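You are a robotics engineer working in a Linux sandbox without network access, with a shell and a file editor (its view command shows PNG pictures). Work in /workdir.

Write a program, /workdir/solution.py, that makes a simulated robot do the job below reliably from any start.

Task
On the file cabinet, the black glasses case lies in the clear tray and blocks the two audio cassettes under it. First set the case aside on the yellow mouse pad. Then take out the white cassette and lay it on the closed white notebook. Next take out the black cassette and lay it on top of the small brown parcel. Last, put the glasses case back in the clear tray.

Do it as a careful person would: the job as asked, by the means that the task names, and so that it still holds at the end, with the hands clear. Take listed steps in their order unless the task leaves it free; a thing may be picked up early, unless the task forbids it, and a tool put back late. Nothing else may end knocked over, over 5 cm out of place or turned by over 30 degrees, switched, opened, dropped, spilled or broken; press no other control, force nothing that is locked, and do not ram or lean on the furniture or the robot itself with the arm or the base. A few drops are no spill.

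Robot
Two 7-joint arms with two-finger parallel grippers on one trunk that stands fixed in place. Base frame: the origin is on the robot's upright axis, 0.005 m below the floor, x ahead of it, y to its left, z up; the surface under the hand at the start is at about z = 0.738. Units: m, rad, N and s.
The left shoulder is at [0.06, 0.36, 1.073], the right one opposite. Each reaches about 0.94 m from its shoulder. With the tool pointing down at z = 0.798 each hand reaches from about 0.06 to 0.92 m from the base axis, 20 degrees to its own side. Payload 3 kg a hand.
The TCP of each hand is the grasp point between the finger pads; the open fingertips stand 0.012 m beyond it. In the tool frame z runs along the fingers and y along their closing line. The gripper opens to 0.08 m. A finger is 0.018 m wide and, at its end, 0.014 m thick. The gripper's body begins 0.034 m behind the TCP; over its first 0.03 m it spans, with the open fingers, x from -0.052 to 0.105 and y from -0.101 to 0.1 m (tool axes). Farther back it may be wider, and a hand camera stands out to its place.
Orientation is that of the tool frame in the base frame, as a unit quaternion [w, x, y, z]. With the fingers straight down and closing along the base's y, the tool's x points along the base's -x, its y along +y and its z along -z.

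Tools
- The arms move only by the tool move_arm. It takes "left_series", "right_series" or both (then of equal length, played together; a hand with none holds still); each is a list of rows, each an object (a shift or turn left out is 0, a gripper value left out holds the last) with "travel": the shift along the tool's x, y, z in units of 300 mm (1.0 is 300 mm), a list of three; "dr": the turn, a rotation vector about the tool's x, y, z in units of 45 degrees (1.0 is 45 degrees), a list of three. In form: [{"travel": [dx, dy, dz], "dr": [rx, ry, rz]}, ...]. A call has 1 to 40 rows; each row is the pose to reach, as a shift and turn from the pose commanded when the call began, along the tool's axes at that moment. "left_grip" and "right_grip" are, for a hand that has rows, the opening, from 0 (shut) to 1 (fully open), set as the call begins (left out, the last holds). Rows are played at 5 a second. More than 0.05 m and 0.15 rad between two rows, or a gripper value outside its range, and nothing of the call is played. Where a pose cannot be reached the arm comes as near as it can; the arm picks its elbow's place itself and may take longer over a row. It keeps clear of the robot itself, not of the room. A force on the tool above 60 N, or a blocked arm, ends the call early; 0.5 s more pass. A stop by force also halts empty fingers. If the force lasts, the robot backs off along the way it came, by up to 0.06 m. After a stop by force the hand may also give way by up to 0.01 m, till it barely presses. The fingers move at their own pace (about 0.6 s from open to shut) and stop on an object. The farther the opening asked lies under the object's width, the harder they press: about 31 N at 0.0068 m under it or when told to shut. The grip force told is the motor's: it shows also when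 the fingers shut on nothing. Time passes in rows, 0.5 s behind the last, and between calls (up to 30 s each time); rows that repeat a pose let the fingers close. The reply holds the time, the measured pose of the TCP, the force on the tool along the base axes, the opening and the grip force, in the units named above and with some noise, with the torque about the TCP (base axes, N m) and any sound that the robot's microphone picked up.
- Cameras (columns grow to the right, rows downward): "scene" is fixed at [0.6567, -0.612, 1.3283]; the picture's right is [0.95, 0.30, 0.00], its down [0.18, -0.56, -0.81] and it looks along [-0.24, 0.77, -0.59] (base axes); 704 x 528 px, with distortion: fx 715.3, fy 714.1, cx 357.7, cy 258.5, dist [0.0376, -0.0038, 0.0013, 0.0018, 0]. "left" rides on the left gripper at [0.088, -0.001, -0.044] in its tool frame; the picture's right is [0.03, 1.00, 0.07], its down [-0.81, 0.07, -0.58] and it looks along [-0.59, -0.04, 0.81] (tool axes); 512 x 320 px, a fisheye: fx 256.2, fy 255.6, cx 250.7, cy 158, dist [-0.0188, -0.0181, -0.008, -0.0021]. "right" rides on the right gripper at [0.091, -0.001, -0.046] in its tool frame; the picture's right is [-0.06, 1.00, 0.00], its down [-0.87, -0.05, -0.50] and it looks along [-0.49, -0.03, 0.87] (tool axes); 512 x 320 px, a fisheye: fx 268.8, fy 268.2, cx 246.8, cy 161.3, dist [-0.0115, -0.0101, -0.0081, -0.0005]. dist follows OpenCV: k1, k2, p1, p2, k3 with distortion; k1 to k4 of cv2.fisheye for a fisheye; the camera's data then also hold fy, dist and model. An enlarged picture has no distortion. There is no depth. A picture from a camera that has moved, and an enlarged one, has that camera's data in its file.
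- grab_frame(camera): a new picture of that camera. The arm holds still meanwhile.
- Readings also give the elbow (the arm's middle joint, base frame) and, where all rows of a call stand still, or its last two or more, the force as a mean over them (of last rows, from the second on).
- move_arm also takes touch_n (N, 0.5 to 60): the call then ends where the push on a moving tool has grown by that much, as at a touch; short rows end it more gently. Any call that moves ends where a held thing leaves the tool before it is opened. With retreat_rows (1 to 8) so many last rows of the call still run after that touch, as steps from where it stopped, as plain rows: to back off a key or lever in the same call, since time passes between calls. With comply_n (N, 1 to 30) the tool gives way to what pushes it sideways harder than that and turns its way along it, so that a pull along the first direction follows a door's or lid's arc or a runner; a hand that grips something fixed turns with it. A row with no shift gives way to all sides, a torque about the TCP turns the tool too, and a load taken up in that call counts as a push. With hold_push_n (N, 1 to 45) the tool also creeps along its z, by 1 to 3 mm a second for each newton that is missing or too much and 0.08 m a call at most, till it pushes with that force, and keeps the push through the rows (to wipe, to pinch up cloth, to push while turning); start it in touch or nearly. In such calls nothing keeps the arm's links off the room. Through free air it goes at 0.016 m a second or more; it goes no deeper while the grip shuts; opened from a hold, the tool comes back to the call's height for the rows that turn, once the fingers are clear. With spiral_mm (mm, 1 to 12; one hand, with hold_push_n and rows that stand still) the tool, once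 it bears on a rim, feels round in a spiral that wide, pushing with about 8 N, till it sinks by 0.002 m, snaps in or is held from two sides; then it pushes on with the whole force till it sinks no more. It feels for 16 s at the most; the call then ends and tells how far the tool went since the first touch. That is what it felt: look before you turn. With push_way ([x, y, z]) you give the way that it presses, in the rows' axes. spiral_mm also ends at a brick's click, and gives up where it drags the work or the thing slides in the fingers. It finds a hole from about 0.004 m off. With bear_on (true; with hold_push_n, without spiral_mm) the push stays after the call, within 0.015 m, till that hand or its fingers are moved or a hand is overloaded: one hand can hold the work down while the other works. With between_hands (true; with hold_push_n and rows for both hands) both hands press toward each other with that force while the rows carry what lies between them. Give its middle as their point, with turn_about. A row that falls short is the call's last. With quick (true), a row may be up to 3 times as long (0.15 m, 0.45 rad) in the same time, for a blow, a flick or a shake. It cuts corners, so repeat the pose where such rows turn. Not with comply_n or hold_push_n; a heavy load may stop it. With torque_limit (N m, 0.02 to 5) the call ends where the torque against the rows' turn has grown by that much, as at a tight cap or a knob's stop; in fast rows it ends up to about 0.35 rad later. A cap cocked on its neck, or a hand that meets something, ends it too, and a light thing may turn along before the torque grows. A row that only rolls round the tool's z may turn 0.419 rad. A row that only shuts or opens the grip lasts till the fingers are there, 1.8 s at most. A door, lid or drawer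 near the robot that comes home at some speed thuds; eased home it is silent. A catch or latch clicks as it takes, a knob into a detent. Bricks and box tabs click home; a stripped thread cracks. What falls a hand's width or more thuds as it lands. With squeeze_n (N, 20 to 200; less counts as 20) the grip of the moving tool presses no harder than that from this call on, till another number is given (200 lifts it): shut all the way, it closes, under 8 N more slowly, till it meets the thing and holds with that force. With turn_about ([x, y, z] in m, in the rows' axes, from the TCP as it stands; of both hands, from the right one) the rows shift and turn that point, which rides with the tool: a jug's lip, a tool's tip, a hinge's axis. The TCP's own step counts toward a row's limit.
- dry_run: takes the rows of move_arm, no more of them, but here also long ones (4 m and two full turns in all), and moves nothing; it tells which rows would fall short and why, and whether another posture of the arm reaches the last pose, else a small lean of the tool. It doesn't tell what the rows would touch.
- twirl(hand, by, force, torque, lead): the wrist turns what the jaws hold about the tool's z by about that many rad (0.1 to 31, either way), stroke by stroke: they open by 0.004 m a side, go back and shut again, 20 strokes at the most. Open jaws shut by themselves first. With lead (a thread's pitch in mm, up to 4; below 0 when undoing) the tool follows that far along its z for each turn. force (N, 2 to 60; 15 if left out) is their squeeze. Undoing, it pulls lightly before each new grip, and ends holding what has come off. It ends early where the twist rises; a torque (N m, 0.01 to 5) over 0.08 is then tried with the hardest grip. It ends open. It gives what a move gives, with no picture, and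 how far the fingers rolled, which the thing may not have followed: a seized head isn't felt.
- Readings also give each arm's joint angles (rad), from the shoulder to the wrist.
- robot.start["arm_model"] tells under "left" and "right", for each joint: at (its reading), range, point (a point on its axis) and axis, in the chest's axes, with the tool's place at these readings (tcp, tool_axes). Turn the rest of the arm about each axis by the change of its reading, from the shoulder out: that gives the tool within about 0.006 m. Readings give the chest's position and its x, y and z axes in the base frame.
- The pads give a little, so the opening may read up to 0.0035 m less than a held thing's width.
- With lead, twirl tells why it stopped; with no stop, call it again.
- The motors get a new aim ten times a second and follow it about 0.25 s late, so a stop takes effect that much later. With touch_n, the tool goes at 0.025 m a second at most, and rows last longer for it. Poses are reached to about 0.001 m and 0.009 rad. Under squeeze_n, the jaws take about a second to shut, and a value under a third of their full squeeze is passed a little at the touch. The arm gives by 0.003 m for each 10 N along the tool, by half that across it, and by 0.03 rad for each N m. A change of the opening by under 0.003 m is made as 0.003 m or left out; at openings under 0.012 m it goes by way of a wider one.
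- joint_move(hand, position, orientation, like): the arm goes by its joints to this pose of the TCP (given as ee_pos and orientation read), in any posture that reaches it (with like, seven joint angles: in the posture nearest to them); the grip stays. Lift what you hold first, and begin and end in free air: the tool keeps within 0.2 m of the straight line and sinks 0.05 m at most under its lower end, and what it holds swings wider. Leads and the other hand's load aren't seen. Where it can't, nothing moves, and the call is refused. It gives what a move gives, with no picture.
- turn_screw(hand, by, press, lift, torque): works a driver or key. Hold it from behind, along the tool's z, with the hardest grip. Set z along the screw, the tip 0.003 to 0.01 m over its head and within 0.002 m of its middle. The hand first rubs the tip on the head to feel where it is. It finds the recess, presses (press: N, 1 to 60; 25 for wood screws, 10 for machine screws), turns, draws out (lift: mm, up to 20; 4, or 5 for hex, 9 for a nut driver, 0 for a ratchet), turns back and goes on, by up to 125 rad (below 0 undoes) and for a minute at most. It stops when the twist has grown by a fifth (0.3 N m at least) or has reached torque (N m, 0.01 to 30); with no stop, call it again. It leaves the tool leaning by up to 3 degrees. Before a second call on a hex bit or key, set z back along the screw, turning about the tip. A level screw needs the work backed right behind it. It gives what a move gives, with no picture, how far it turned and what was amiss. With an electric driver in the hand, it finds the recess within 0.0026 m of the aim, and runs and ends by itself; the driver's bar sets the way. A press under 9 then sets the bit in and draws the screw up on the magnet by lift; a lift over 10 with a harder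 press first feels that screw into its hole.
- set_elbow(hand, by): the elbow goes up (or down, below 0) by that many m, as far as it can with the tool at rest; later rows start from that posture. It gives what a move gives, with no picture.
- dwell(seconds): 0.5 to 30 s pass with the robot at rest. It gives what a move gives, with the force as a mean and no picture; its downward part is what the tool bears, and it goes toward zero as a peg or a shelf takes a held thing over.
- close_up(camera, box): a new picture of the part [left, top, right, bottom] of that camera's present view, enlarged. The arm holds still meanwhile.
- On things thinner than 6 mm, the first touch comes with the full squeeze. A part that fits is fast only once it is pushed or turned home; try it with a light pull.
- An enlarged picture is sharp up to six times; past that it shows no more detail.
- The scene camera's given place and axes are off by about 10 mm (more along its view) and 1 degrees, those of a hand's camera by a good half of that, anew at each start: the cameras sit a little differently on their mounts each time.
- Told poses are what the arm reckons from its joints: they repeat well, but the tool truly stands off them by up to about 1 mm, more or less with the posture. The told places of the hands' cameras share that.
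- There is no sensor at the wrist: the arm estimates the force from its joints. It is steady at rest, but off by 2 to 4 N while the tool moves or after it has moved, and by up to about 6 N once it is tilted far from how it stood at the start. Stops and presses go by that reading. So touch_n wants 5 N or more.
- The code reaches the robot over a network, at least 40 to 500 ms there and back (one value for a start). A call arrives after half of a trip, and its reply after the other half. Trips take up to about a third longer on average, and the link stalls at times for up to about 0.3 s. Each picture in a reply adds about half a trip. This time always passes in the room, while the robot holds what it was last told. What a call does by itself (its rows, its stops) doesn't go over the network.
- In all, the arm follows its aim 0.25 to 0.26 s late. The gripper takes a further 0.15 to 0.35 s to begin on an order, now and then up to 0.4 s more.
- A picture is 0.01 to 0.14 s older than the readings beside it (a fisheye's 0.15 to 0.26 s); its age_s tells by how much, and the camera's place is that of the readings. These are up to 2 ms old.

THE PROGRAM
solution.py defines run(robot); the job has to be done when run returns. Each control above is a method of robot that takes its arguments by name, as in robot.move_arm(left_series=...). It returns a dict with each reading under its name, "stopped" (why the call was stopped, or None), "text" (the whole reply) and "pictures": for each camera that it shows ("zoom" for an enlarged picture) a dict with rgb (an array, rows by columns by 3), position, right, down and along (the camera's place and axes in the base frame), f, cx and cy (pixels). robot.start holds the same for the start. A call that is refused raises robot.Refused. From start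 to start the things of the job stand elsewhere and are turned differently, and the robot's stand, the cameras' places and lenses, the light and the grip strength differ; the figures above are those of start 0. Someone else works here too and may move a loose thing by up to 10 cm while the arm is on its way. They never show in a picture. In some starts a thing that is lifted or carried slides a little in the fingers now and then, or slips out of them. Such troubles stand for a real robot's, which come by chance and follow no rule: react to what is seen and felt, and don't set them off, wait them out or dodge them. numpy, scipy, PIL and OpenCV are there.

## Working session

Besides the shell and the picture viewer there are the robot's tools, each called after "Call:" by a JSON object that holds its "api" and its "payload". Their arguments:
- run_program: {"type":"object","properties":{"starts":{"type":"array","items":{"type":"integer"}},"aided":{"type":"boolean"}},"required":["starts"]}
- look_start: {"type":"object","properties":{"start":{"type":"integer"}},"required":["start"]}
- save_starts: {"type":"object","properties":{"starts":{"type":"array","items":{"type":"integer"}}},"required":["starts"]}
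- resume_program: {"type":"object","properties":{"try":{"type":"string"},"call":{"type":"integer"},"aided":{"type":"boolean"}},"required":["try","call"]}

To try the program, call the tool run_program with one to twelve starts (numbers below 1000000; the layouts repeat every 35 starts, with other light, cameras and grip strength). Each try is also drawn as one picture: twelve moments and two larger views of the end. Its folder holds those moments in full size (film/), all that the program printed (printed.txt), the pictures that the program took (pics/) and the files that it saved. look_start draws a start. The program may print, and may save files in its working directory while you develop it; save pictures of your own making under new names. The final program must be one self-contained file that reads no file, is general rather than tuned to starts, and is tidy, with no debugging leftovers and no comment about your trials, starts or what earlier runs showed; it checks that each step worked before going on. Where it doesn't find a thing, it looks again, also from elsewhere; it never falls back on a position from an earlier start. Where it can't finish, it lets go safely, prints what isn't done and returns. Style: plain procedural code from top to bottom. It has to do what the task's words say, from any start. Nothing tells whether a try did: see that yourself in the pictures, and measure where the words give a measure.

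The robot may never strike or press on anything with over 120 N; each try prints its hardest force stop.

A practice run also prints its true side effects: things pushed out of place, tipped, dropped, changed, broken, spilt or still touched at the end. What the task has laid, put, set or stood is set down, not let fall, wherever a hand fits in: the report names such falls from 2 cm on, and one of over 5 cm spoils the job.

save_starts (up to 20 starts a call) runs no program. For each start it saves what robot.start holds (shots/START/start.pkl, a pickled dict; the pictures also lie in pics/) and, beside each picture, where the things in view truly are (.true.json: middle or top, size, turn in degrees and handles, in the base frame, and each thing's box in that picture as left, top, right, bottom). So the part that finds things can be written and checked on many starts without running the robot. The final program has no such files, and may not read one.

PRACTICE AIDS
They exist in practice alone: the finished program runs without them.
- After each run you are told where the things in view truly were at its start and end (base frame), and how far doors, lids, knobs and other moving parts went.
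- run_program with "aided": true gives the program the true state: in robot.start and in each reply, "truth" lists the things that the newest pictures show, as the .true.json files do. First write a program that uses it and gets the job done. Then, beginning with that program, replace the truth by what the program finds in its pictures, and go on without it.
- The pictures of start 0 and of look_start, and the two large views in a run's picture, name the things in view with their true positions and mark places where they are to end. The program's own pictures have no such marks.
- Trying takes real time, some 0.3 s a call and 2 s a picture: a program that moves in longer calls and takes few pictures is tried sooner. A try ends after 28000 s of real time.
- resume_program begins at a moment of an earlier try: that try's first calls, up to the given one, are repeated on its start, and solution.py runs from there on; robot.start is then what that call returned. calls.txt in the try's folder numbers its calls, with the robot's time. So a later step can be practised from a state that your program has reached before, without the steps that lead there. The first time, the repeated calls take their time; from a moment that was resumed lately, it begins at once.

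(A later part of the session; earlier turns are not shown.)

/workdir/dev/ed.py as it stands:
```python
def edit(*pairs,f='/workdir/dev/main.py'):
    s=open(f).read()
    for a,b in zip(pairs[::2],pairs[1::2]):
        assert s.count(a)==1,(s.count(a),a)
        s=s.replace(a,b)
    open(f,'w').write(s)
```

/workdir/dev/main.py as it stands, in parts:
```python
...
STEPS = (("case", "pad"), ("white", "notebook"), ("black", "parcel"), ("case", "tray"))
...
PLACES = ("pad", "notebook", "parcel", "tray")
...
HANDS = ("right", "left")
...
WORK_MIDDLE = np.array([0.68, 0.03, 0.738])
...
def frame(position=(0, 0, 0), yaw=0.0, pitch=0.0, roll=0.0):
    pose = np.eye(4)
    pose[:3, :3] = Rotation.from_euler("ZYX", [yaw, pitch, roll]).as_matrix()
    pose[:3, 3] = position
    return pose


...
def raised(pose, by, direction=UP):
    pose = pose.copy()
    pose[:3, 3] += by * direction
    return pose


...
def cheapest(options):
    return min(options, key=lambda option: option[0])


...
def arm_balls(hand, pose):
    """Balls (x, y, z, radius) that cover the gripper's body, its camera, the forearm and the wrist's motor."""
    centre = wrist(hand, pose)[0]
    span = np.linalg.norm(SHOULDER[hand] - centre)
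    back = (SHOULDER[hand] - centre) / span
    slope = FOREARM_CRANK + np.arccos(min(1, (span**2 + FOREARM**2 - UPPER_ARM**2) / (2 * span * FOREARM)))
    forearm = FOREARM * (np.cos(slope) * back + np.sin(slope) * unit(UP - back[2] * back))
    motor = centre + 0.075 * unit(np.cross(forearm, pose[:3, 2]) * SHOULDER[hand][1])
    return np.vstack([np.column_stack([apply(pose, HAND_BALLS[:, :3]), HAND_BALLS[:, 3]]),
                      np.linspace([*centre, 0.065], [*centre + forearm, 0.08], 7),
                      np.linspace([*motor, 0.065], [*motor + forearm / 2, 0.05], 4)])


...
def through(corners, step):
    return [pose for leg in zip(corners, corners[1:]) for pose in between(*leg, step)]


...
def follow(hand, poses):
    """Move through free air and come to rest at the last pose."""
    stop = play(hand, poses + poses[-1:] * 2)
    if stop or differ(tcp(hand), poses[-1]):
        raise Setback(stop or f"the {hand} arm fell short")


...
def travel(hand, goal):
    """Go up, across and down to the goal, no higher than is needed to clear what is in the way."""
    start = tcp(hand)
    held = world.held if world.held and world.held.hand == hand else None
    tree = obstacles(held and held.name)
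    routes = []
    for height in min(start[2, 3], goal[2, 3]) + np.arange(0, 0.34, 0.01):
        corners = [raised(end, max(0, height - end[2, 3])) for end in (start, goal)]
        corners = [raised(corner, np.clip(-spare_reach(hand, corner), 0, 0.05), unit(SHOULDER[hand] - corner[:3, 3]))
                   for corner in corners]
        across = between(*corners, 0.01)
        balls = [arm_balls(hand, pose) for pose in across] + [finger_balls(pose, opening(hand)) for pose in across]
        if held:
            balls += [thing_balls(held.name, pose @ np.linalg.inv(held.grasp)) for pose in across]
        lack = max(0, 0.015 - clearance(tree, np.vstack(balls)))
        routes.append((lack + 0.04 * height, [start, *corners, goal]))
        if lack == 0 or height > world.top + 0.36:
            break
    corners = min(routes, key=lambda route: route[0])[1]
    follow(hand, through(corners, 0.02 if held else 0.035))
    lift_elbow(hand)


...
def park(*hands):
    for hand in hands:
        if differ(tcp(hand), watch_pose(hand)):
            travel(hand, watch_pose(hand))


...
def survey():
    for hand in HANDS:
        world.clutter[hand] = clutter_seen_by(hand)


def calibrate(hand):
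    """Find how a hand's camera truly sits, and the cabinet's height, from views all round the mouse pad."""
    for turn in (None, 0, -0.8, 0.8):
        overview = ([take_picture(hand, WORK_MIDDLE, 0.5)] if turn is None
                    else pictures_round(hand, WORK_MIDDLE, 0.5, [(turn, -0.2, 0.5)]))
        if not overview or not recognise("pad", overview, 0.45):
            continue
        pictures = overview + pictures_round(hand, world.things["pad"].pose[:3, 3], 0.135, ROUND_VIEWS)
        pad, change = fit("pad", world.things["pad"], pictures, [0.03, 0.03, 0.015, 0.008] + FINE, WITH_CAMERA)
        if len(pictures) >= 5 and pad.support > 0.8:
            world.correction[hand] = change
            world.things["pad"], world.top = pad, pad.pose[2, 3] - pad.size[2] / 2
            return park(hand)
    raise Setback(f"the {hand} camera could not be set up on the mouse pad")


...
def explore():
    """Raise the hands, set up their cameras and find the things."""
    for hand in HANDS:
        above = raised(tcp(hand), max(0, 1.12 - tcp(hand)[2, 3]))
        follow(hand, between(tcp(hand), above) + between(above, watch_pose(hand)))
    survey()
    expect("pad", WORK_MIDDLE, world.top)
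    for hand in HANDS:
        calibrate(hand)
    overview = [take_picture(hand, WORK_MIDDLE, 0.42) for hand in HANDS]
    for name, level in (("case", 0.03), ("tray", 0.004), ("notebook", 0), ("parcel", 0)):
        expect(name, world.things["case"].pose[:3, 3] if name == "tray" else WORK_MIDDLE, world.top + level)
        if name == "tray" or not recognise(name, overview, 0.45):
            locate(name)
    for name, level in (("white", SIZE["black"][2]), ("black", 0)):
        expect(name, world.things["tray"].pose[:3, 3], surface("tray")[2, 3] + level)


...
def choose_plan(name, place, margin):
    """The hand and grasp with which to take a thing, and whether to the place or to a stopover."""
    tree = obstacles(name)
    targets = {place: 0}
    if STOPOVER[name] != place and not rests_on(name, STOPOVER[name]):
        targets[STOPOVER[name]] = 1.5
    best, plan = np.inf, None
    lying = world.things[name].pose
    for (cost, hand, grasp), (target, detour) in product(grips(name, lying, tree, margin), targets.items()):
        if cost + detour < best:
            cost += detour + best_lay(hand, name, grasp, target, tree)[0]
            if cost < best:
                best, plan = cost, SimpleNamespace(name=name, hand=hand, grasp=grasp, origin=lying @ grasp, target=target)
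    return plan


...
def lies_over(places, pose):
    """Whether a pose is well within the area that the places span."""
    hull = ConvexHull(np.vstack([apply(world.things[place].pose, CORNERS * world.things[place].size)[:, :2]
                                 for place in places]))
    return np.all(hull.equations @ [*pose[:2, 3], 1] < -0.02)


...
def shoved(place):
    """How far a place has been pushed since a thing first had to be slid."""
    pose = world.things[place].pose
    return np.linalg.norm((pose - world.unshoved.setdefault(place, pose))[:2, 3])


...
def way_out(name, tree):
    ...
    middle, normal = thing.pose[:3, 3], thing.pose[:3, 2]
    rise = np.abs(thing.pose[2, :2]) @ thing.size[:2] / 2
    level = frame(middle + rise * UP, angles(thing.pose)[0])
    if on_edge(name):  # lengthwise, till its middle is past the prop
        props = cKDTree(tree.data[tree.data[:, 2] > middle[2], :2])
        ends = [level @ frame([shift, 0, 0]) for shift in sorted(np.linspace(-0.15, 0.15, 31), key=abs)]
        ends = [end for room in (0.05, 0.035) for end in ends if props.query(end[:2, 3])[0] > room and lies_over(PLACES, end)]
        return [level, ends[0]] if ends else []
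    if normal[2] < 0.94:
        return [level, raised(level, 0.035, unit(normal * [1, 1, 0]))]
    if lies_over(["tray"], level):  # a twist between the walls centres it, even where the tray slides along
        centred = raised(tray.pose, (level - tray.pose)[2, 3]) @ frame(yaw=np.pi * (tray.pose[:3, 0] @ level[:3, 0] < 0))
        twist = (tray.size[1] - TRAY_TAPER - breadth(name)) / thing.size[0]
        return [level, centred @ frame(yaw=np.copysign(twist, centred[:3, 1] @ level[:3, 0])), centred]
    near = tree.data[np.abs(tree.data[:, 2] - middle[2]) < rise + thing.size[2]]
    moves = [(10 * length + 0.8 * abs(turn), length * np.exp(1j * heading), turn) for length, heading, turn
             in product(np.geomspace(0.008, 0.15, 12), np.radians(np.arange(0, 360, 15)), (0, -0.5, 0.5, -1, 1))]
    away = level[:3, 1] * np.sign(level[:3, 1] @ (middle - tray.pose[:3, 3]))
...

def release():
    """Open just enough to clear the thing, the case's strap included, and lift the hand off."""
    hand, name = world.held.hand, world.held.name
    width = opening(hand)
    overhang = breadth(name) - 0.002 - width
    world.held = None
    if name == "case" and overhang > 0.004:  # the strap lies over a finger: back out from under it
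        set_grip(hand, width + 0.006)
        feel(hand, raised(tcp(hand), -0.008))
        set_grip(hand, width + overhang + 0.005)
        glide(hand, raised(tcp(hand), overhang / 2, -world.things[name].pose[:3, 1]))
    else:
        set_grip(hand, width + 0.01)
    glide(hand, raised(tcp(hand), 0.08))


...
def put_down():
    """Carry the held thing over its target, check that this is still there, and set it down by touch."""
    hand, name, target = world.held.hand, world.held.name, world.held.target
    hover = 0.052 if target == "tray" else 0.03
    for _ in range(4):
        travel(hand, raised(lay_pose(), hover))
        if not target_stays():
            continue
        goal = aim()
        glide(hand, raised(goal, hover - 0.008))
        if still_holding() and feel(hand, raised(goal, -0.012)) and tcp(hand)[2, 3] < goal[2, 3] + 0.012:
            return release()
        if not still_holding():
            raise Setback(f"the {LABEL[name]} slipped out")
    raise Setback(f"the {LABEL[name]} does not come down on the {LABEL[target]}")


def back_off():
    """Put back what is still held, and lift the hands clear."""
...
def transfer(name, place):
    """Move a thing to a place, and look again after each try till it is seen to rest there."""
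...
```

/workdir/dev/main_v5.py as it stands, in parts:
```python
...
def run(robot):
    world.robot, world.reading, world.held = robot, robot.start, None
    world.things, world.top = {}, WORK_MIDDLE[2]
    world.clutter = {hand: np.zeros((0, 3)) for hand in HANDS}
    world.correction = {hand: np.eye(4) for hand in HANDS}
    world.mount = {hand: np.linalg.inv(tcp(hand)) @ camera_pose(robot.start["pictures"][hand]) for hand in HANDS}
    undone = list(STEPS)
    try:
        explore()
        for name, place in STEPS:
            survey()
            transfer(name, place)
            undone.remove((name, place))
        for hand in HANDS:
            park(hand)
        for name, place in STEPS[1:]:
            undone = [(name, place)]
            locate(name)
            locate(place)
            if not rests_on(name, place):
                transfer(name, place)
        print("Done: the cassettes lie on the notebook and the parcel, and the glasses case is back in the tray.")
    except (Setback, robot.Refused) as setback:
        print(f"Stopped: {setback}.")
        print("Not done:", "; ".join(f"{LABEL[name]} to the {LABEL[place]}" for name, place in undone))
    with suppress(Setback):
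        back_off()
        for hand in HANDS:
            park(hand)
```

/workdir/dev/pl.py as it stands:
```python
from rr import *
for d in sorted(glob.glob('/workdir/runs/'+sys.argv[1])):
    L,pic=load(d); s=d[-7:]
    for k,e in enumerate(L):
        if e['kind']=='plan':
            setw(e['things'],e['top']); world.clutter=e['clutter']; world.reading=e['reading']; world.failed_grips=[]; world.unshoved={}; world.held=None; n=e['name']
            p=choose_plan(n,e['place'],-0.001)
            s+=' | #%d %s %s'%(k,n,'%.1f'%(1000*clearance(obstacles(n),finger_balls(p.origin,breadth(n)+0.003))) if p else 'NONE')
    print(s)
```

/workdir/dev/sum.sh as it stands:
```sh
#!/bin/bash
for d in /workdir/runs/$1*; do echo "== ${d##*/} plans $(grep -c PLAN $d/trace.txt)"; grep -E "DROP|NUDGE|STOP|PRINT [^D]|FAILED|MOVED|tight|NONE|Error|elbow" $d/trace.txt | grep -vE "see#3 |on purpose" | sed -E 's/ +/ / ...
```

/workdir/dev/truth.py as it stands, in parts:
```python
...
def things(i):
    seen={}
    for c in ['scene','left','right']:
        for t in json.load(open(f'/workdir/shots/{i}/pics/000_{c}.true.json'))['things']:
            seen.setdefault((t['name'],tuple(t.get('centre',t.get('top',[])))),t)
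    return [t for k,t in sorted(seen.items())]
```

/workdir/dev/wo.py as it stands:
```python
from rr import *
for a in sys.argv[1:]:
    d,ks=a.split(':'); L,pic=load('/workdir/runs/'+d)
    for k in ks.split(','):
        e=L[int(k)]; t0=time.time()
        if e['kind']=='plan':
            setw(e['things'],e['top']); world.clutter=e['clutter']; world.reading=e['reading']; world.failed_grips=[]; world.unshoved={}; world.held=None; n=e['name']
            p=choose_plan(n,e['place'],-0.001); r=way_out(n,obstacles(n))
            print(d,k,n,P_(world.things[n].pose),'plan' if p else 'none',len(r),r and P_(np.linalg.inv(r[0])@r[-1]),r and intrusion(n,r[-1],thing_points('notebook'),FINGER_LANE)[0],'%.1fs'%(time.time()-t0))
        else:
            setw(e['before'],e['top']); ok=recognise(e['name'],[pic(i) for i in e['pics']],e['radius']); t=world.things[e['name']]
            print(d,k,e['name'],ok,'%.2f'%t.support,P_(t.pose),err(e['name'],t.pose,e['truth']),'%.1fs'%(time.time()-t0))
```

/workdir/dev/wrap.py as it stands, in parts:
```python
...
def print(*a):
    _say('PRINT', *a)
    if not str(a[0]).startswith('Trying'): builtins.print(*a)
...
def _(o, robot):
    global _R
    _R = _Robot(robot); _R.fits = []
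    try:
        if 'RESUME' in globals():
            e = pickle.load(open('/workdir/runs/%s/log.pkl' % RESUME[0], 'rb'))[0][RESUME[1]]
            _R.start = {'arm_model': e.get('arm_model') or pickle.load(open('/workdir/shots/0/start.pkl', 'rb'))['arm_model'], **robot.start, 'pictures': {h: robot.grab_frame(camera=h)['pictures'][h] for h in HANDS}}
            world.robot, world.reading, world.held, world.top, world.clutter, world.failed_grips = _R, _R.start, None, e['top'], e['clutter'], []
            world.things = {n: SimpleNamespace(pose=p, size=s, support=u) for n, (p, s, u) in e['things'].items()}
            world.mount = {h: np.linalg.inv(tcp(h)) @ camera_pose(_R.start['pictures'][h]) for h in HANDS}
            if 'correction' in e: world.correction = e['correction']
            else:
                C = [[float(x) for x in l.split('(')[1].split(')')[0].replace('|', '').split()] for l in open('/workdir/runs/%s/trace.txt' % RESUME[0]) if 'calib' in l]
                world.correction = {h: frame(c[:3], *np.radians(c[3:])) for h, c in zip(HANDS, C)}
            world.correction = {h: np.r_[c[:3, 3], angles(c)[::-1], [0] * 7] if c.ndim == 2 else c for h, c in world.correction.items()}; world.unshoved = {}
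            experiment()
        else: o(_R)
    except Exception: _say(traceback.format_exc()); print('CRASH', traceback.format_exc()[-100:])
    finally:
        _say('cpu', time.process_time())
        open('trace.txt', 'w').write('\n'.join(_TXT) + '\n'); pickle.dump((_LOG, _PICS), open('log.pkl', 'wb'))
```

View /workdir/tmp/a.png

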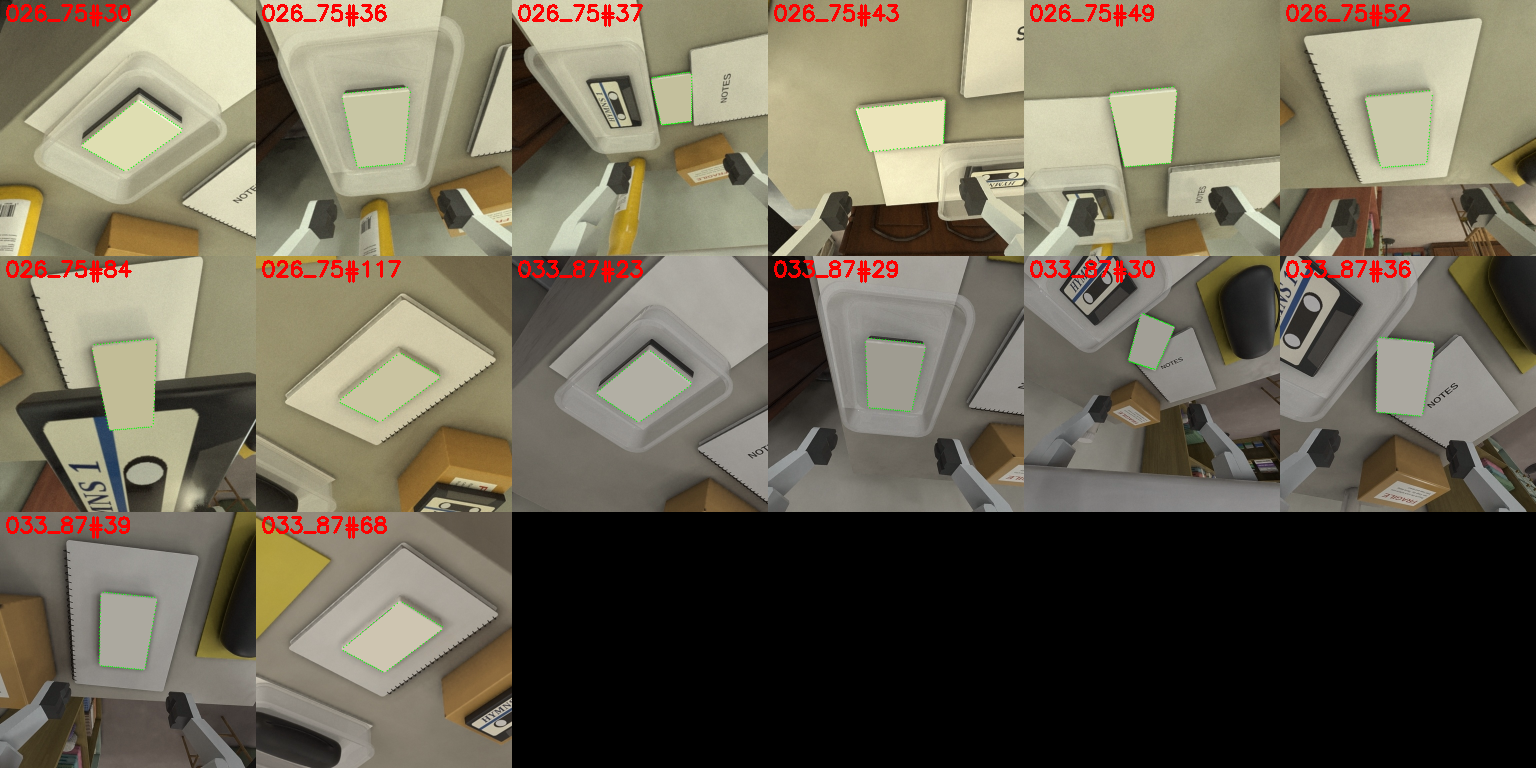

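```bash
cd /workdir/dev && awk 'length>120 {print FILENAME":"FNR": "$0}' main.py; python3 - <<'E'
import ast,collections
src=open('/workdir/dev/main.py').read(); t=ast.parse(src)
loads=collections.Counter(n.id for n in ast.walk(t) if isinstance(n,ast.Name) and isinstance(n.ctx,ast.Load))
for n in t.body:
    names=[n.name] if isinstance(n,(ast.FunctionDef,ast.ClassDef)) else [x.id for a in getattr(n,'targets',[]) for x in ast.walk(a) if isinstance(x,ast.Name)]+[a.asname or a.name for a in getattr(n,'names',[])]
    for x in names:
        if not loads[x]: print('unused',x)
    if isinstance(n,ast.FunctionDef):
        st={x.id for x in ast.walk(n) if isinstance(x,ast.Name) and isinstance(x.ctx,ast.Store)}|{a.arg for a in n.args.args}; ld={x.id for x in ast.walk(n) if isinstance(x,ast.Name) and isinstance(x.ctx,ast.Load)}
        if st-ld-{'_'}: print(n.name,st-ld-{'_'})
E
sed -n 1,82p main.py; sed -n '/^def transfer/,$p' main.py
```

```text
main.py:677:     for (spot, radius, distance), hand, turn in product(((centre, 0.2, 0.28), (WORK_MIDDLE, 0.45, 0.48)), hands, (-1, 1)):
main.py:786:     """The ways to grip a thing across its width with that margin round the fingers: cost, hand and grasp, cheapest first."""
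main.py:818:                 best, plan = cost, SimpleNamespace(name=name, hand=hand, grasp=grasp, origin=lying @ grasp, target=target)
main.py:875:         ends = [end for room in (0.05, 0.035) for end in ends if props.query(end[:2, 3])[0] > room and lies_over(PLACES, end)]
main.py:880:         centred = raised(tray.pose, (level - tray.pose)[2, 3]) @ frame(yaw=np.pi * (tray.pose[:3, 0] @ level[:3, 0] < 0))
unused run
"""Set the glasses case aside, lay out the two cassettes from under it, and put the case back.

Things are found by fitting their outlines to enlarged pictures from the two hand cameras.
Poses are 4 x 4 matrices in the base frame. A thing's pose is at its middle, with x along its
length; the strap of the glasses case is on its -y side. A grasp is the tool's pose in that frame.
"""
from contextlib import suppress
from itertools import product
from types import SimpleNamespace

import cv2
import numpy as np
from scipy import fft, ndimage
from scipy.spatial import ConvexHull, cKDTree
from scipy.spatial.transform import Rotation

STEPS = (("case", "pad"), ("white", "notebook"), ("black", "parcel"), ("case", "tray"))
LABEL = {"case": "glasses case", "white": "white cassette", "black": "black cassette",
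         "pad": "mouse pad", "notebook": "notebook", "parcel": "parcel", "tray": "tray"}
CASSETTES = ("white", "black")
CARRIED = ("case",) + CASSETTES
BACKS = ("white back", "black back")  # how the cassettes look when they lie face down
PLACES = ("pad", "notebook", "parcel", "tray")
# Where a thing can change hands when no arm reaches both ends of its way.
STOPOVER = {"case": "pad", "white": "parcel", "black": "white"}

SIZE = {"case": (0.154, 0.0594, 0.0385), "white": (0.1, 0.064, 0.011), "black": (0.1, 0.064, 0.011),
        "pad": (0.195, 0.107, 0.003), "notebook": (0.2, 0.143, 0.0125), "parcel": (0.13, 0.1, 0.06),
        "tray": (0.194, 0.136, 0.039)}
STRAP = 0.01  # how far the strap stands off the case
TRAY_FLOOR = 0.004
TRAY_TAPER = 0.03  # how much narrower the tray's floor is than its rim

# The mix of red, green and blue in which a thing stands out, and how well its edges have to show.
GREY = np.full(3, 1 / 3)
TINT = {"case": (-0.6, -0.4, 0), "white": GREY, "black": GREY, "white back": GREY, "black back": -GREY,
        "pad": (0, 1, -1), "notebook": (0, 0.2, 0.8), "parcel": (1, 0, -1), "tray": GREY}
MIN_CONTRAST = {"case": 3, "white": 4, "black": 4, "white back": 1.5, "black back": 4,
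                "pad": 4, "notebook": 2.5, "parcel": 3, "tray": 0.8}
MIN_SUPPORT = {"case": 0.76, "white": 0.82, "black": 0.82, "white back": 0.82, "black back": 0.82,
               "pad": 0.72, "notebook": 0.8, "parcel": 0.72, "tray": 0.65}
# How far a fit may change a thing's place (3), turn (3) and size (2), and the correction of a hand's camera:
# its place (3) and turn (3) on the mount, and the offsets of the arm's joints (7).
FLAT = np.r_[0.05, 0.05, 0, 0, 0, 0.3, 0.03, 0.03, [0] * 13]
LOOSE = np.r_[0.05, 0.05, 0.015, 0.2, 0.2, 0.3, 0.02, 0, [0] * 13]
GRIPPED = np.r_[0.02, 0.002, 0.01, 0.1, 0.2, 0.003, 0, 0, [0] * 13]
WITH_CAMERA = np.r_[0.05, 0.05, 0.02, 0, 0, 0.3, 0.03, 0, [0.007] * 3, [0.012] * 3, [0.0005] * 4, 0.005, 0.001, 0]
FINE = [0.003, 0.002, 0.002]  # how far edges are sought in a fit's last rounds
# How a thing may lie after a fall: its height over the cabinet, its pitch and its roll.
LIES = ((0.006, 0, 0), (0.03, 0, 0), (0.06, 0, 0), (0.025, 0, 0.7), (0.025, 0, -0.7),
        (0.03, 0, 1.2), (0.03, 0, -1.2), (0.025, 0.55, 0), (0.025, -0.55, 0))

HANDS = ("right", "left")
OTHER = {"right": "left", "left": "right"}
SHOULDER = {"right": np.array([0.06, -0.36, 1.073]), "left": np.array([0.06, 0.36, 1.073])}
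UPPER_ARM, FOREARM, FOREARM_CRANK = 0.3266, 0.3928, 0.21
TIP = 0.012
OPEN = 0.08
LEANS = (-0.4, -0.2, 0, 0.1, 0.2, 0.3, 0.4)
HAND_BALLS = np.array(
    [(0, y, -0.054, 0.021) for y in np.linspace(-0.084, 0.084, 9)]
    + [(0, y, -0.088, 0.034) for y in np.linspace(-0.074, 0.074, 5)]
    + [(0, y, -0.14, 0.045) for y in (-0.055, 0, 0.055)]
    + [(-0.042, 0, -0.066, 0.024), (0.095, 0, -0.068, 0.024), (0.055, 0, -0.086, 0.015)]
    + [(0, 0, -0.2, 0.055), (0, 0, -0.26, 0.055)])

DOWN = np.diag([-1.0, 1.0, -1.0, 1.0])
UP = np.array([0.0, 0.0, 1.0])
CORNERS = np.array(list(product((-0.5, 0.5), (-0.5, 0.5), [0])))
WORK_MIDDLE = np.array([0.68, 0.03, 0.738])
# Views of one spot from all round: the turn from the arm's bearing, the tool's lean and the distance.
ROUND_VIEWS = ((0, -0.35, 0.4), (-1.3, 0, 0.36), (-1.3, -0.1, 0.2), (0, 0.1, 0.2),
               (0, -0.5, 0.2), (1.3, -0.1, 0.2), (1.3, 0, 0.36))

world = SimpleNamespace()


class Setback(Exception):
    """Something did not go as planned."""


# ---------------------------------------------------------------- geometry
def transfer(name, place):
    """Move a thing to a place, and look again after each try till it is seen to rest there."""
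    world.failed_grips = []
    laid = False
    for _ in range(16):
        locate(name)
        park(*HANDS)
        locate(place)
        if laid and rests_on(name, place):
            return
        for other in PLACES:
            if other != place:
                look_at(other)
        laid, plan = False, choose_plan(name, place, 0.004 * len(world.failed_grips) - 0.001)
        try:
            if not plan:
                if tip_over(name, place) or (shoved("tray") < 0.03 and nudge(name)):
                    world.failed_grips = []
                    continue
                survey()
                plan = choose_plan(name, place, -0.005)
                if not plan:
                    break
            if pick_up(plan):
                put_down()
                laid = True
        except Setback as setback:
            print(f"Trying the {LABEL[name]} again: {setback}")
            world.failed_grips += [plan.origin] if plan else []
            back_off()
    if not rests_on(name, place):
        raise Setback(f"the {LABEL[name]} could not be brought to the {LABEL[place]}")


def run(robot):
    world.robot, world.reading, world.held = robot, robot.start, None
    world.things, world.unshoved, world.top = {}, {}, WORK_MIDDLE[2]
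    world.clutter = {hand: np.zeros((0, 3)) for hand in HANDS}
    world.correction = {hand: np.zeros(13) for hand in HANDS}
    world.mount = {hand: np.linalg.inv(tcp(hand)) @ camera_pose(robot.start["pictures"][hand]) for hand in HANDS}
    undone = list(STEPS)
    try:
        explore()
        for name, place in STEPS:
            survey()
            transfer(name, place)
            undone.remove((name, place))
        for name, place in STEPS[1:]:
            undone = [(name, place)]
            locate(name)
            locate(place)
            if not rests_on(name, place):
                transfer(name, place)
        print("Done: the cassettes lie on the notebook and the parcel, and the glasses case is back in the tray.")
    except (Setback, robot.Refused) as setback:
        print(f"Stopped: {setback}.")
        print("Not done:", "; ".join(f"{LABEL[name]} to the {LABEL[place]}" for name, place in undone))
    with suppress(Setback):
        back_off()
        park(*HANDS)
```

```bash
cd /workdir/dev && python3 - <<'E'
from ed import edit
edit('''    for (spot, radius, distance), hand, turn in product(((centre, 0.2, 0.28), (WORK_MIDDLE, 0.45, 0.48)), hands, (-1, 1)):
''','''    areas = ((centre, 0.2, 0.28), (WORK_MIDDLE, 0.45, 0.48))
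    for (spot, radius, distance), hand, turn in product(areas, hands, (-1, 1)):
''',
'''    """The ways to grip a thing across its width with that margin round the fingers: cost, hand and grasp, cheapest first."""''',
'''    """Cost, hand and grasp, cheapest first, of the grips across a thing's width that leave the fingers a margin."""''',
'''    best, plan = np.inf, None
    lying = world.things[name].pose
''','''    best, plan = np.inf, None
    lying = world.things[name].pose
''',
'''                best, plan = cost, SimpleNamespace(name=name, hand=hand, grasp=grasp, origin=lying @ grasp, target=target)
''','''                best = cost
                plan = SimpleNamespace(name=name, hand=hand, grasp=grasp, origin=lying @ grasp, target=target)
''',
'''        ends = [end for room in (0.05, 0.035) for end in ends if props.query(end[:2, 3])[0] > room and lies_over(PLACES, end)]
''','''        ends = [end for room, end in product((0.05, 0.035), ends)
                if props.query(end[:2, 3])[0] > room and lies_over(PLACES, end)]
''',
'''        centred = raised(tray.pose, (level - tray.pose)[2, 3]) @ frame(yaw=np.pi * (tray.pose[:3, 0] @ level[:3, 0] < 0))
''','''        opposed = tray.pose[:3, 0] @ level[:3, 0] < 0
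        centred = raised(tray.pose, (level - tray.pose)[2, 3]) @ frame(yaw=np.pi * opposed)
''',
'''    if normal[2] < 0.94:
''','''    if normal[2] < 0.94:  # downhill, off whatever it leans on
''',
'''    """How far a place has been pushed since a thing first had to be slid."""
    pose = world.things[place].pose
    return np.linalg.norm((pose - world.unshoved.setdefault(place, pose))[:2, 3])
''','''    """How far a place is from where it was first seen."""
    return np.linalg.norm((world.things[place].pose - world.first_seen[place])[:2, 3])
''',
'''    for name, level in (("white", SIZE["black"][2]), ("black", 0)):''','''    world.first_seen = {place: world.things[place].pose for place in PLACES}
    for name, level in (("white", SIZE["black"][2]), ("black", 0)):''',
'''            world.correction[hand] = change
''','''            world.correction[hand] += change
''',
'''            return park(hand)
''','''            park(hand)
            return
''',
'''            return release()
''','''            release()
            return
''',
'''world = SimpleNamespace()
''','''# What is known so far: the last reading, the things, the cabinet's top, other clutter, and what a hand holds.
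world = SimpleNamespace()
''',
'''WORK_MIDDLE = np.array([0.68, 0.03, 0.738])
''','''WORK_MIDDLE = np.array([0.68, 0.03, 0.738])  # where the cameras aim to see the whole cabinet
''',
'''TIP = 0.012
''','''TIP = 0.012  # how far the fingertips stand beyond the TCP
''',
'''HAND_BALLS = np.array(''','''# Balls (x, y, z, radius) in the tool frame that cover the gripper's body, its camera and the flange.
HAND_BALLS = np.array(''',
'''    """Balls (x, y, z, radius) that cover the gripper's body, its camera, the forearm and the wrist's motor."""''',
'''    """Balls that cover the hand, the forearm and the wrist's motor."""''',
'''SIZE = {"case"''','''# Usual length, width and height; the fits adjust them.
SIZE = {"case"''',
'''    corners = min(routes, key=lambda route: route[0])[1]
    follow(hand, through(corners, 0.02 if held else 0.035))''','''    follow(hand, through(cheapest(routes)[1], 0.02 if held else 0.035))''',
'''    world.failed_grips = []
    laid = False
''','''    survey()
    world.failed_grips = []
    laid = False
''',
'''def run(robot):''','''def with_retry(action, *arguments):
    """Do something; if it fails, clear the hands and do it once more."""
    try:
        action(*arguments)
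    except Setback as setback:
        print(f"Beginning the step again: {setback}")
        back_off()
        action(*arguments)


def run(robot):''',
'''    world.things, world.unshoved, world.top = {}, {}, WORK_MIDDLE[2]''','''    world.things, world.top = {}, WORK_MIDDLE[2]''',
'''        explore()
        for name, place in STEPS:
            survey()
            transfer(name, place)
''','''        with_retry(explore)
        for name, place in STEPS:
            with_retry(transfer, name, place)
''',
'''    with suppress(Setback):
        back_off()
        park(*HANDS)''','''    with suppress(Setback, robot.Refused):
        back_off()
        park(*HANDS)''')
edit("world.unshoved = {}","world.first_seen = {p: world.things[p].pose for p in PLACES}",f='/workdir/dev/wrap.py')
E
sed -i 's/world.unshoved={};/world.first_seen={p:world.things[p].pose for p in PLACES};/' tv.py wo.py pl.py
awk 'length>120' main.py; (cat main.py wrap.py drop.py; echo SEED=2) > ../solution.py; python3 -m py_compile ../solution.py && echo ok
```

```text
ok
```

Call:
{"api": "run_program", "payload": {"starts": [106,109,114,115,116,117,118,119], "aided": true}}

```text
start 106: the program ran to its end; ended at 1250 s after 610 calls; force stops 0; side effects: audio cassette was let fall 4 cm into its place; picture: runs/034_start106/film.png
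truly, at the start (base frame, m): glasses case middle [0.748, 0.109, 0.777], turned -130.0 degrees; mouse pad middle [0.502, 0.081, 0.729], turned -40.0 degrees; audio cassette middle [0.748, 0.109, 0.752], turned -130.0 degrees; notebook middle [0.549, 0.252, 0.734], turned -127.0 degrees; audio cassette middle [0.748, 0.109, 0.741], turned -130.0 degrees; small parcel middle [0.659, 0.39, 0.758], turned -25.0 degrees; clear tray middle [0.748, 0.109, 0.752], turned -40.0 degrees; writing pad middle [0.725, 0.063, 0.73], turned -40.0 degrees; conditioner bottle flip lid middle [0.849, 0.314, 0.928], turned to -0.0 degrees (shut 0.0, open 150.0)
truly, at the end (base frame, m): glasses case middle [0.492, 0.078, 0.75], turned 137.0 degrees; mouse pad middle [0.502, 0.081, 0.729], turned -40.0 degrees; audio cassette middle [0.734, 0.136, 0.741], turned -138.0 degrees; notebook middle [0.549, 0.252, 0.734], turned -127.0 degrees; audio cassette middle [0.716, 0.142, 0.752], turned -142.0 degrees; small parcel middle [0.659, 0.39, 0.758], turned -25.0 degrees; clear tray middle [0.741, 0.134, 0.752], turned -50.0 degrees
truly, parts that move: conditioner bottle flip lid turns from 0 (shut) to 150 (open) degrees: -0 at the start, -0 to -0 on the way, -0 at the end
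Beginning the step again: the white cassette could not be brought to the notebook
Stopped: the white cassette could not be brought to the notebook.
Not done: white cassette to the notebook; black cassette to the parcel; glasses case to the tray

start 109: the program ran to its end; ended at 1507 s after 898 calls; force stops 0; side effects: parcel was pushed out of place; cassette was dropped, not set down; audio cassette was let fall 7 cm into its place; picture: runs/034_start109/film.png
truly, at the start (base frame, m): glasses case middle [0.745, -0.167, 0.774], turned -138.0 degrees; mouse pad middle [0.498, -0.16, 0.725], turned -48.0 degrees; audio cassette middle [0.745, -0.167, 0.748], turned -138.0 degrees; notebook middle [0.572, -0.005, 0.729], turned -150.0 degrees; audio cassette middle [0.745, -0.167, 0.737], turned -138.0 degrees; small parcel middle [0.7, 0.118, 0.753], turned -59.0 degrees; clear tray middle [0.746, -0.167, 0.748], turned -48.0 degrees; writing pad middle [0.717, -0.21, 0.725], turned -48.0 degrees
truly, at the end (base frame, m): 
Beginning the step again: the black cassette could not be brought to the parcel
Stopped: the black cassette could not be brought to the parcel.
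Not done: black cassette to the parcel; glasses case to the tray

start 114: the program ran to its end; ended at 616 s after 466 calls; force stops 0; side effects: notebook was pushed out of place; cassette was dropped, not set down; notebook hangs over the edge; audio cassette was let fall 7 cm into its place; picture: runs/034_start114/film.png
truly, at the start (base frame, m): glasses case middle [0.755, -0.026, 0.778], turned -137.0 degrees; mouse pad middle [0.507, -0.024, 0.729], turned -47.0 degrees; audio cassette middle [0.755, -0.026, 0.753], turned -137.0 degrees; notebook middle [0.576, 0.127, 0.734], turned -125.0 degrees; audio cassette middle [0.755, -0.026, 0.742], turned -137.0 degrees; small parcel middle [0.799, 0.196, 0.758], turned 0.0 degrees; clear tray middle [0.756, -0.025, 0.752], turned -47.0 degrees; supplement bottle middle [0.633, 0.305, 0.781], turned 92.0 degrees; supplement bottle middle [0.713, 0.373, 0.775], turned 110.0 degrees; writing pad middle [0.727, -0.07, 0.73], turned -47.0 degrees
truly, at the end (base frame, m): glasses case middle [0.501, -0.029, 0.751], turned 132.0 degrees; mouse pad middle [0.507, -0.024, 0.729], turned -48.0 degrees; audio cassette middle [0.534, 0.181, 0.746], turned -37.0 degrees; notebook middle [0.535, 0.184, 0.734], turned -127.0 degrees; audio cassette middle [0.755, -0.02, 0.742], turned -137.0 degrees; small parcel middle [0.799, 0.196, 0.758], turned 0.0 degrees; clear tray middle [0.752, -0.062, 0.752], turned -35.0 degrees; fabric bundle middle [0.313, 0.763, 1.151], turned -49.0 degrees; fabric bundle middle [0.313, 0.765, 1.131], turned -46.0 degrees; fabric bundle middle [0.312, 0.765, 1.111], turned -47.0 degrees
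Beginning the step again: the black cassette could not be brought to the parcel
Stopped: the black cassette could not be brought to the parcel.
Not done: black cassette to the parcel; glasses case to the tray

start 115: the program ran to its end; ended at 679 s after 431 calls; force stops 0; side effects: none; picture: runs/034_start115/film.png
truly, at the start (base frame, m): glasses case middle [0.816, -0.184, 0.781], turned -140.0 degrees; mouse pad middle [0.569, -0.167, 0.733], turned -50.0 degrees; audio cassette middle [0.816, -0.184, 0.756], turned -140.0 degrees; notebook middle [0.65, -0.028, 0.738], turned -143.0 degrees; audio cassette middle [0.816, -0.184, 0.745], turned -140.0 degrees; small parcel middle [0.788, 0.101, 0.762], turned -60.0 degrees; clear tray middle [0.815, -0.184, 0.756], turned -50.0 degrees; writing pad middle [0.785, -0.225, 0.734], turned -50.0 degrees
truly, at the end (base frame, m): glasses case middle [0.842, -0.199, 0.759], turned -133.0 degrees; mouse pad middle [0.569, -0.167, 0.733], turned -50.0 degrees; audio cassette middle [0.636, -0.01, 0.75], turned 130.0 degrees; notebook middle [0.638, -0.009, 0.738], turned -140.0 degrees; audio cassette middle [0.826, 0.171, 0.797], turned 121.0 degrees; small parcel middle [0.827, 0.171, 0.762], turned -59.0 degrees; clear tray middle [0.839, -0.193, 0.756], turned -44.0 degrees; fabric bundle middle [0.469, 0.671, 1.155], turned -52.0 degrees; fabric bundle middle [0.469, 0.673, 1.135], turned -49.0 degrees; fabric bundle middle [0.468, 0.672, 1.115], turned -50.0 degrees
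Done: the cassettes lie on the notebook and the parcel, and the glasses case is back in the tray.

start 116: the program ran to its end; ended at 1461 s after 931 calls; force stops 0; side effects: cassette was dropped, not set down; audio cassette was let fall 6 cm into its place; picture: runs/034_start116/film.png
truly, at the start (base frame, m): glasses case middle [0.762, -0.078, 0.786], turned -129.0 degrees; mouse pad middle [0.516, -0.112, 0.739], turned -39.0 degrees; audio cassette middle [0.762, -0.078, 0.761], turned -129.0 degrees; notebook middle [0.623, 0.012, 0.743], turned 148.0 degrees; audio cassette middle [0.762, -0.078, 0.75], turned -129.0 degrees; small parcel middle [0.63, 0.252, 0.767], turned 44.0 degrees; clear tray middle [0.761, -0.079, 0.761], turned -39.0 degrees; supplement bottle middle [0.768, 0.184, 0.784], turned 98.0 degrees; supplement bottle middle [0.847, 0.303, 0.79], turned -84.0 degrees; writing pad middle [0.741, -0.125, 0.739], turned -39.0 degrees
truly, at the end (base frame, m): glasses case middle [0.511, -0.118, 0.759], turned 141.0 degrees; mouse pad middle [0.516, -0.112, 0.739], turned -39.0 degrees; audio cassette middle [0.62, 0.014, 0.755], turned -122.0 degrees; notebook middle [0.623, 0.012, 0.743], turned 148.0 degrees; audio cassette middle [0.687, 0.159, 0.743], turned -109.0 degrees; small parcel middle [0.626, 0.258, 0.767], turned 46.0 degrees; clear tray middle [0.76, -0.079, 0.761], turned -39.0 degrees; fabric bundle middle [0.268, 0.711, 1.16], turned -41.0 degrees; fabric bundle middle [0.267, 0.713, 1.14], turned -37.0 degrees; fabric bundle middle [0.267, 0.713, 1.12], turned -39.0 degrees
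Beginning the step again: the black cassette could not be brought to the parcel
Stopped: the black cassette could not be brought to the parcel.
Not done: black cassette to the parcel; glasses case to the tray

start 117: the program ran to its end; ended at 1062 s after 749 calls; force stops 0; side effects: none; picture: runs/034_start117/film.png
truly, at the start (base frame, m): glasses case middle [0.788, -0.056, 0.783], turned -130.0 degrees; mouse pad middle [0.542, -0.086, 0.737], turned -40.0 degrees; audio cassette middle [0.788, -0.056, 0.759], turned -130.0 degrees; notebook middle [0.604, 0.083, 0.742], turned -121.0 degrees; audio cassette middle [0.788, -0.056, 0.748], turned -130.0 degrees; small parcel middle [0.702, 0.216, 0.765], turned -41.0 degrees; clear tray middle [0.786, -0.059, 0.758], turned -40.0 degrees; writing pad middle [0.766, -0.103, 0.737], turned -40.0 degrees
truly, at the end (base frame, m): 
Beginning the step again: the black cassette could not be brought to the parcel
Done: the cassettes lie on the notebook and the parcel, and the glasses case is back in the tray.

start 118: the program ran to its end; ended at 840 s after 562 calls; force stops 0; side effects: none; picture: runs/034_start118/film.png
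truly, at the start (base frame, m): glasses case middle [0.795, -0.114, 0.785], turned -137.0 degrees; mouse pad middle [0.547, -0.113, 0.737], turned -47.0 degrees; audio cassette middle [0.795, -0.114, 0.76], turned -137.0 degrees; notebook middle [0.633, 0.041, 0.742], turned -150.0 degrees; audio cassette middle [0.795, -0.114, 0.749], turned -137.0 degrees; small parcel middle [0.742, 0.177, 0.766], turned -47.0 degrees; clear tray middle [0.795, -0.114, 0.759], turned -47.0 degrees; writing pad middle [0.767, -0.158, 0.738], turned -47.0 degrees
truly, at the end (base frame, m): glasses case middle [0.795, -0.127, 0.763], turned -143.0 degrees; mouse pad middle [0.547, -0.113, 0.737], turned -47.0 degrees; audio cassette middle [0.631, 0.04, 0.754], turned 120.0 degrees; notebook middle [0.634, 0.041, 0.742], turned -149.0 degrees; audio cassette middle [0.743, 0.177, 0.801], turned -47.0 degrees; small parcel middle [0.742, 0.177, 0.766], turned -47.0 degrees; clear tray middle [0.793, -0.12, 0.759], turned -52.0 degrees
Done: the cassettes lie on the notebook and the parcel, and the glasses case is back in the tray.

start 119: the program ran to its end; ended at 494 s after 324 calls; force stops 0; side effects: glasses case was dropped, not set down; glasses case was let fall 6 cm into its place; picture: runs/034_start119/film.png
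truly, at the start (base frame, m): glasses case middle [0.763, 0.015, 0.773], turned -129.0 degrees; mouse pad middle [0.518, -0.018, 0.726], turned -39.0 degrees; audio cassette middle [0.763, 0.015, 0.749], turned -129.0 degrees; notebook middle [0.562, 0.143, 0.731], turned -123.0 degrees; audio cassette middle [0.763, 0.015, 0.738], turned -129.0 degrees; small parcel middle [0.678, 0.274, 0.755], turned -55.0 degrees; clear tray middle [0.762, 0.012, 0.748], turned -39.0 degrees; writing pad middle [0.742, -0.032, 0.727], turned -39.0 degrees
truly, at the end (base frame, m): glasses case middle [0.611, 0.05, 0.744], turned -131.0 degrees; mouse pad middle [0.518, -0.018, 0.726], turned -39.0 degrees; audio cassette middle [0.763, 0.015, 0.749], turned -129.0 degrees; notebook middle [0.544, 0.167, 0.731], turned -130.0 degrees; audio cassette middle [0.763, 0.015, 0.738], turned -129.0 degrees; small parcel middle [0.678, 0.274, 0.755], turned -55.0 degrees; clear tray middle [0.762, 0.012, 0.748], turned -39.0 degrees
Beginning the step again: the glasses case could not be brought to the mouse pad
Stopped: the glasses case could not be brought to the mouse pad.
Not done: glasses case to the mouse pad; white cassette to the notebook; black cassette to the parcel; glasses case to the tray
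```

```bash
cd /workdir/dev && cp main.py main_v7.py; s() { grep -E "DROP|NUDGE|STOP|PRINT [^D]|FAILED|MOVED|PLAN|Error" ../runs/$1/trace.txt | grep -vE "see#3 |on purpose" | sed -E 's/ +/ /g; s/L 0\.[0-9]+ //; s/PRINT Trying the//; s/stopped in row//; s/ERR.*//; s/[0-9.]+s$//; s/(0\.[0-9]{3})[0-9]/\1/g' | cut -c1-125; }; echo 119; s 034_start119 | head -24; echo 114; s 034_start114 | sed -n '5,42p'
```

```text
119
 132.6 PLAN#15 case pad right call 89 (0.010 -0.005 0.002 | 180.0 -5.7 0.0) cost 0.02 0.17 room 0.034 0.044 finger 0.010 
 161.6 DROP case call 100
 165.3 see#17 case 0.95 (0.644 0.022 0.745 | -127.8 -0.4 8.7) MOVED 0.070 
 171.0 PLAN#22 NONE case call 114
 171.0 NUDGE 2 (0.000 -0.020 0.000 | 0.0 0.0 0.0) 
 200.9 see#25 notebook 0.95 (0.552 0.150 0.731 | -36.0 0.0 0.0) MOVED 0.012 
 200.9 PLAN#28 NONE case call 131
 200.9 NUDGE 2 (-0.000 -0.020 0.000 | 0.0 0.0 0.0) 
 230.2 see#31 notebook 0.94 (0.540 0.163 0.731 | -40.4 0.0 0.0) MOVED 0.018 
 230.2 PLAN#34 NONE case call 148
 230.2 NUDGE 0 [] 
 257.3 PLAN#37 case pad right call 164 (0.000 -0.005 0.002 | 180.0 0.0 0.0) cost 0.00 0.15 room 0.021 0.044 finger -0.004 
 276.7  glasses case again: the fingers did not get round the glasses case
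 286.8 PLAN#44 NONE case call 186
 286.8 NUDGE 0 [] 
 313.6 PLAN#47 case pad right call 202 (0.030 -0.005 0.002 | 180.0 -11.5 0.0) cost 0.00 0.18 room 0.026 0.043 finger -0.005 
 332.9  glasses case again: the fingers did not get round the glasses case
 342.8 PLAN#54 NONE case call 224
 342.8 NUDGE 0 [] 
 370.9 PLAN#57 NONE case call 240
 370.9 PRINT Beginning the step again: the glasses case could not be brought to the mouse pad
 399.6 PLAN#65 NONE case call 268
 399.6 NUDGE 0 [] 
 431.8 PLAN#68 case pad left call 284 (0.030 -0.005 0.002 | 0.0 22.9 0.0) cost 0.18 0.00 room 0.027 0.041 finger -0.004 
114
 209.1 PLAN#35 white notebook right call 165 (0.000 0.000 0.009 | 180.0 0.0 0.0) cost 0.01 0.16 room 0.024 0.034 finger 0.011
 234.5 DROP white call 176
 237.8 see#37 white 0.99 (0.668 0.047 0.742 | -134.3 -2.6 -12.1) MOVED 0.060 
 243.2 PLAN#42 NONE white call 190
 243.2 NUDGE 8 (-0.013 -0.049 0.000 | 0.0 0.0 0.0) 
 269.0 see#43 white 0.99 (0.655 0.073 0.742 | -126.9 -0.1 -14.6) MOVED 0.023 
 273.8 see#44 notebook 1.00 (0.561 0.147 0.734 | -36.8 0.0 0.0) MOVED 0.025 
 273.8 PLAN#48 white notebook left call 207 (0.000 0.000 0.010 | 180.0 -5.7 0.0) cost 3.60 0.01 room -0.005 0.021 finger 0.00
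 291.4  white cassette again: the fingers did not get round the white cassette
 300.7 PLAN#55 NONE white call 230
 300.7 NUDGE 8 (-0.013 -0.049 0.000 | -0.0 0.0 0.0) 
 332.3 see#57 notebook 0.99 (0.533 0.181 0.734 | -36.6 0.0 0.0) MOVED 0.045 
 332.3 PLAN#61 white notebook left call 247 (-0.010 0.000 0.010 | 0.0 -5.7 0.0) cost 1.75 0.01 room 0.002 0.015 finger 0.002 
 392.3 PLAN#74 black parcel left call 299 (0.000 0.000 0.009 | 180.0 0.0 0.0) cost 0.60 0.00 room 0.013 0.048 finger 0.006 
 418.7 DROP black call 310
 421.8 see#76 black 0.97 (0.791 0.156 0.794 | -137.1 -0.9 0.4) MOVED 0.025 
 427.5 PLAN#81 black parcel left call 324 (0.000 0.000 0.009 | 180.0 0.0 0.0) cost 0.09 0.00 room 0.049 0.048 finger 0.005 
 450.0 DROP black call 335
 453.0 see#83 black 0.97 (0.765 0.027 0.742 | -137.8 -1.0 0.4) MOVED 0.076 
 458.5 PLAN#88 NONE black call 349
 458.5 NUDGE 3 (0.042 0.029 0.000 | 0.4 0.0 0.0) 
 489.2 see#93 tray 0.82 (0.751 -0.059 0.751 | 56.0 0.0 0.0) MOVED 0.037 
 489.2 PLAN#94 NONE black call 366
 511.6 PLAN#97 NONE black call 382
 511.6 PRINT Beginning the step again: the black cassette could not be brought to the parcel
 537.9 PLAN#105 NONE black call 410
 563.5 PLAN#108 black parcel left call 426 (-0.020 0.000 0.011 | 0.0 22.9 0.0) cost 0.46 0.34 room 0.010 0.037 finger -0.004 
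 579.7  black cassette again: the fingers did not get round the black cassette
 589.1 PLAN#115 NONE black call 448
 610.9 PLAN#118 NONE black call 464
 610.9 PRINT Stopped: the black cassette could not be brought to the parcel.
 610.9 PRINT Not done: black cassette to the parcel; glasses case to the tray
```

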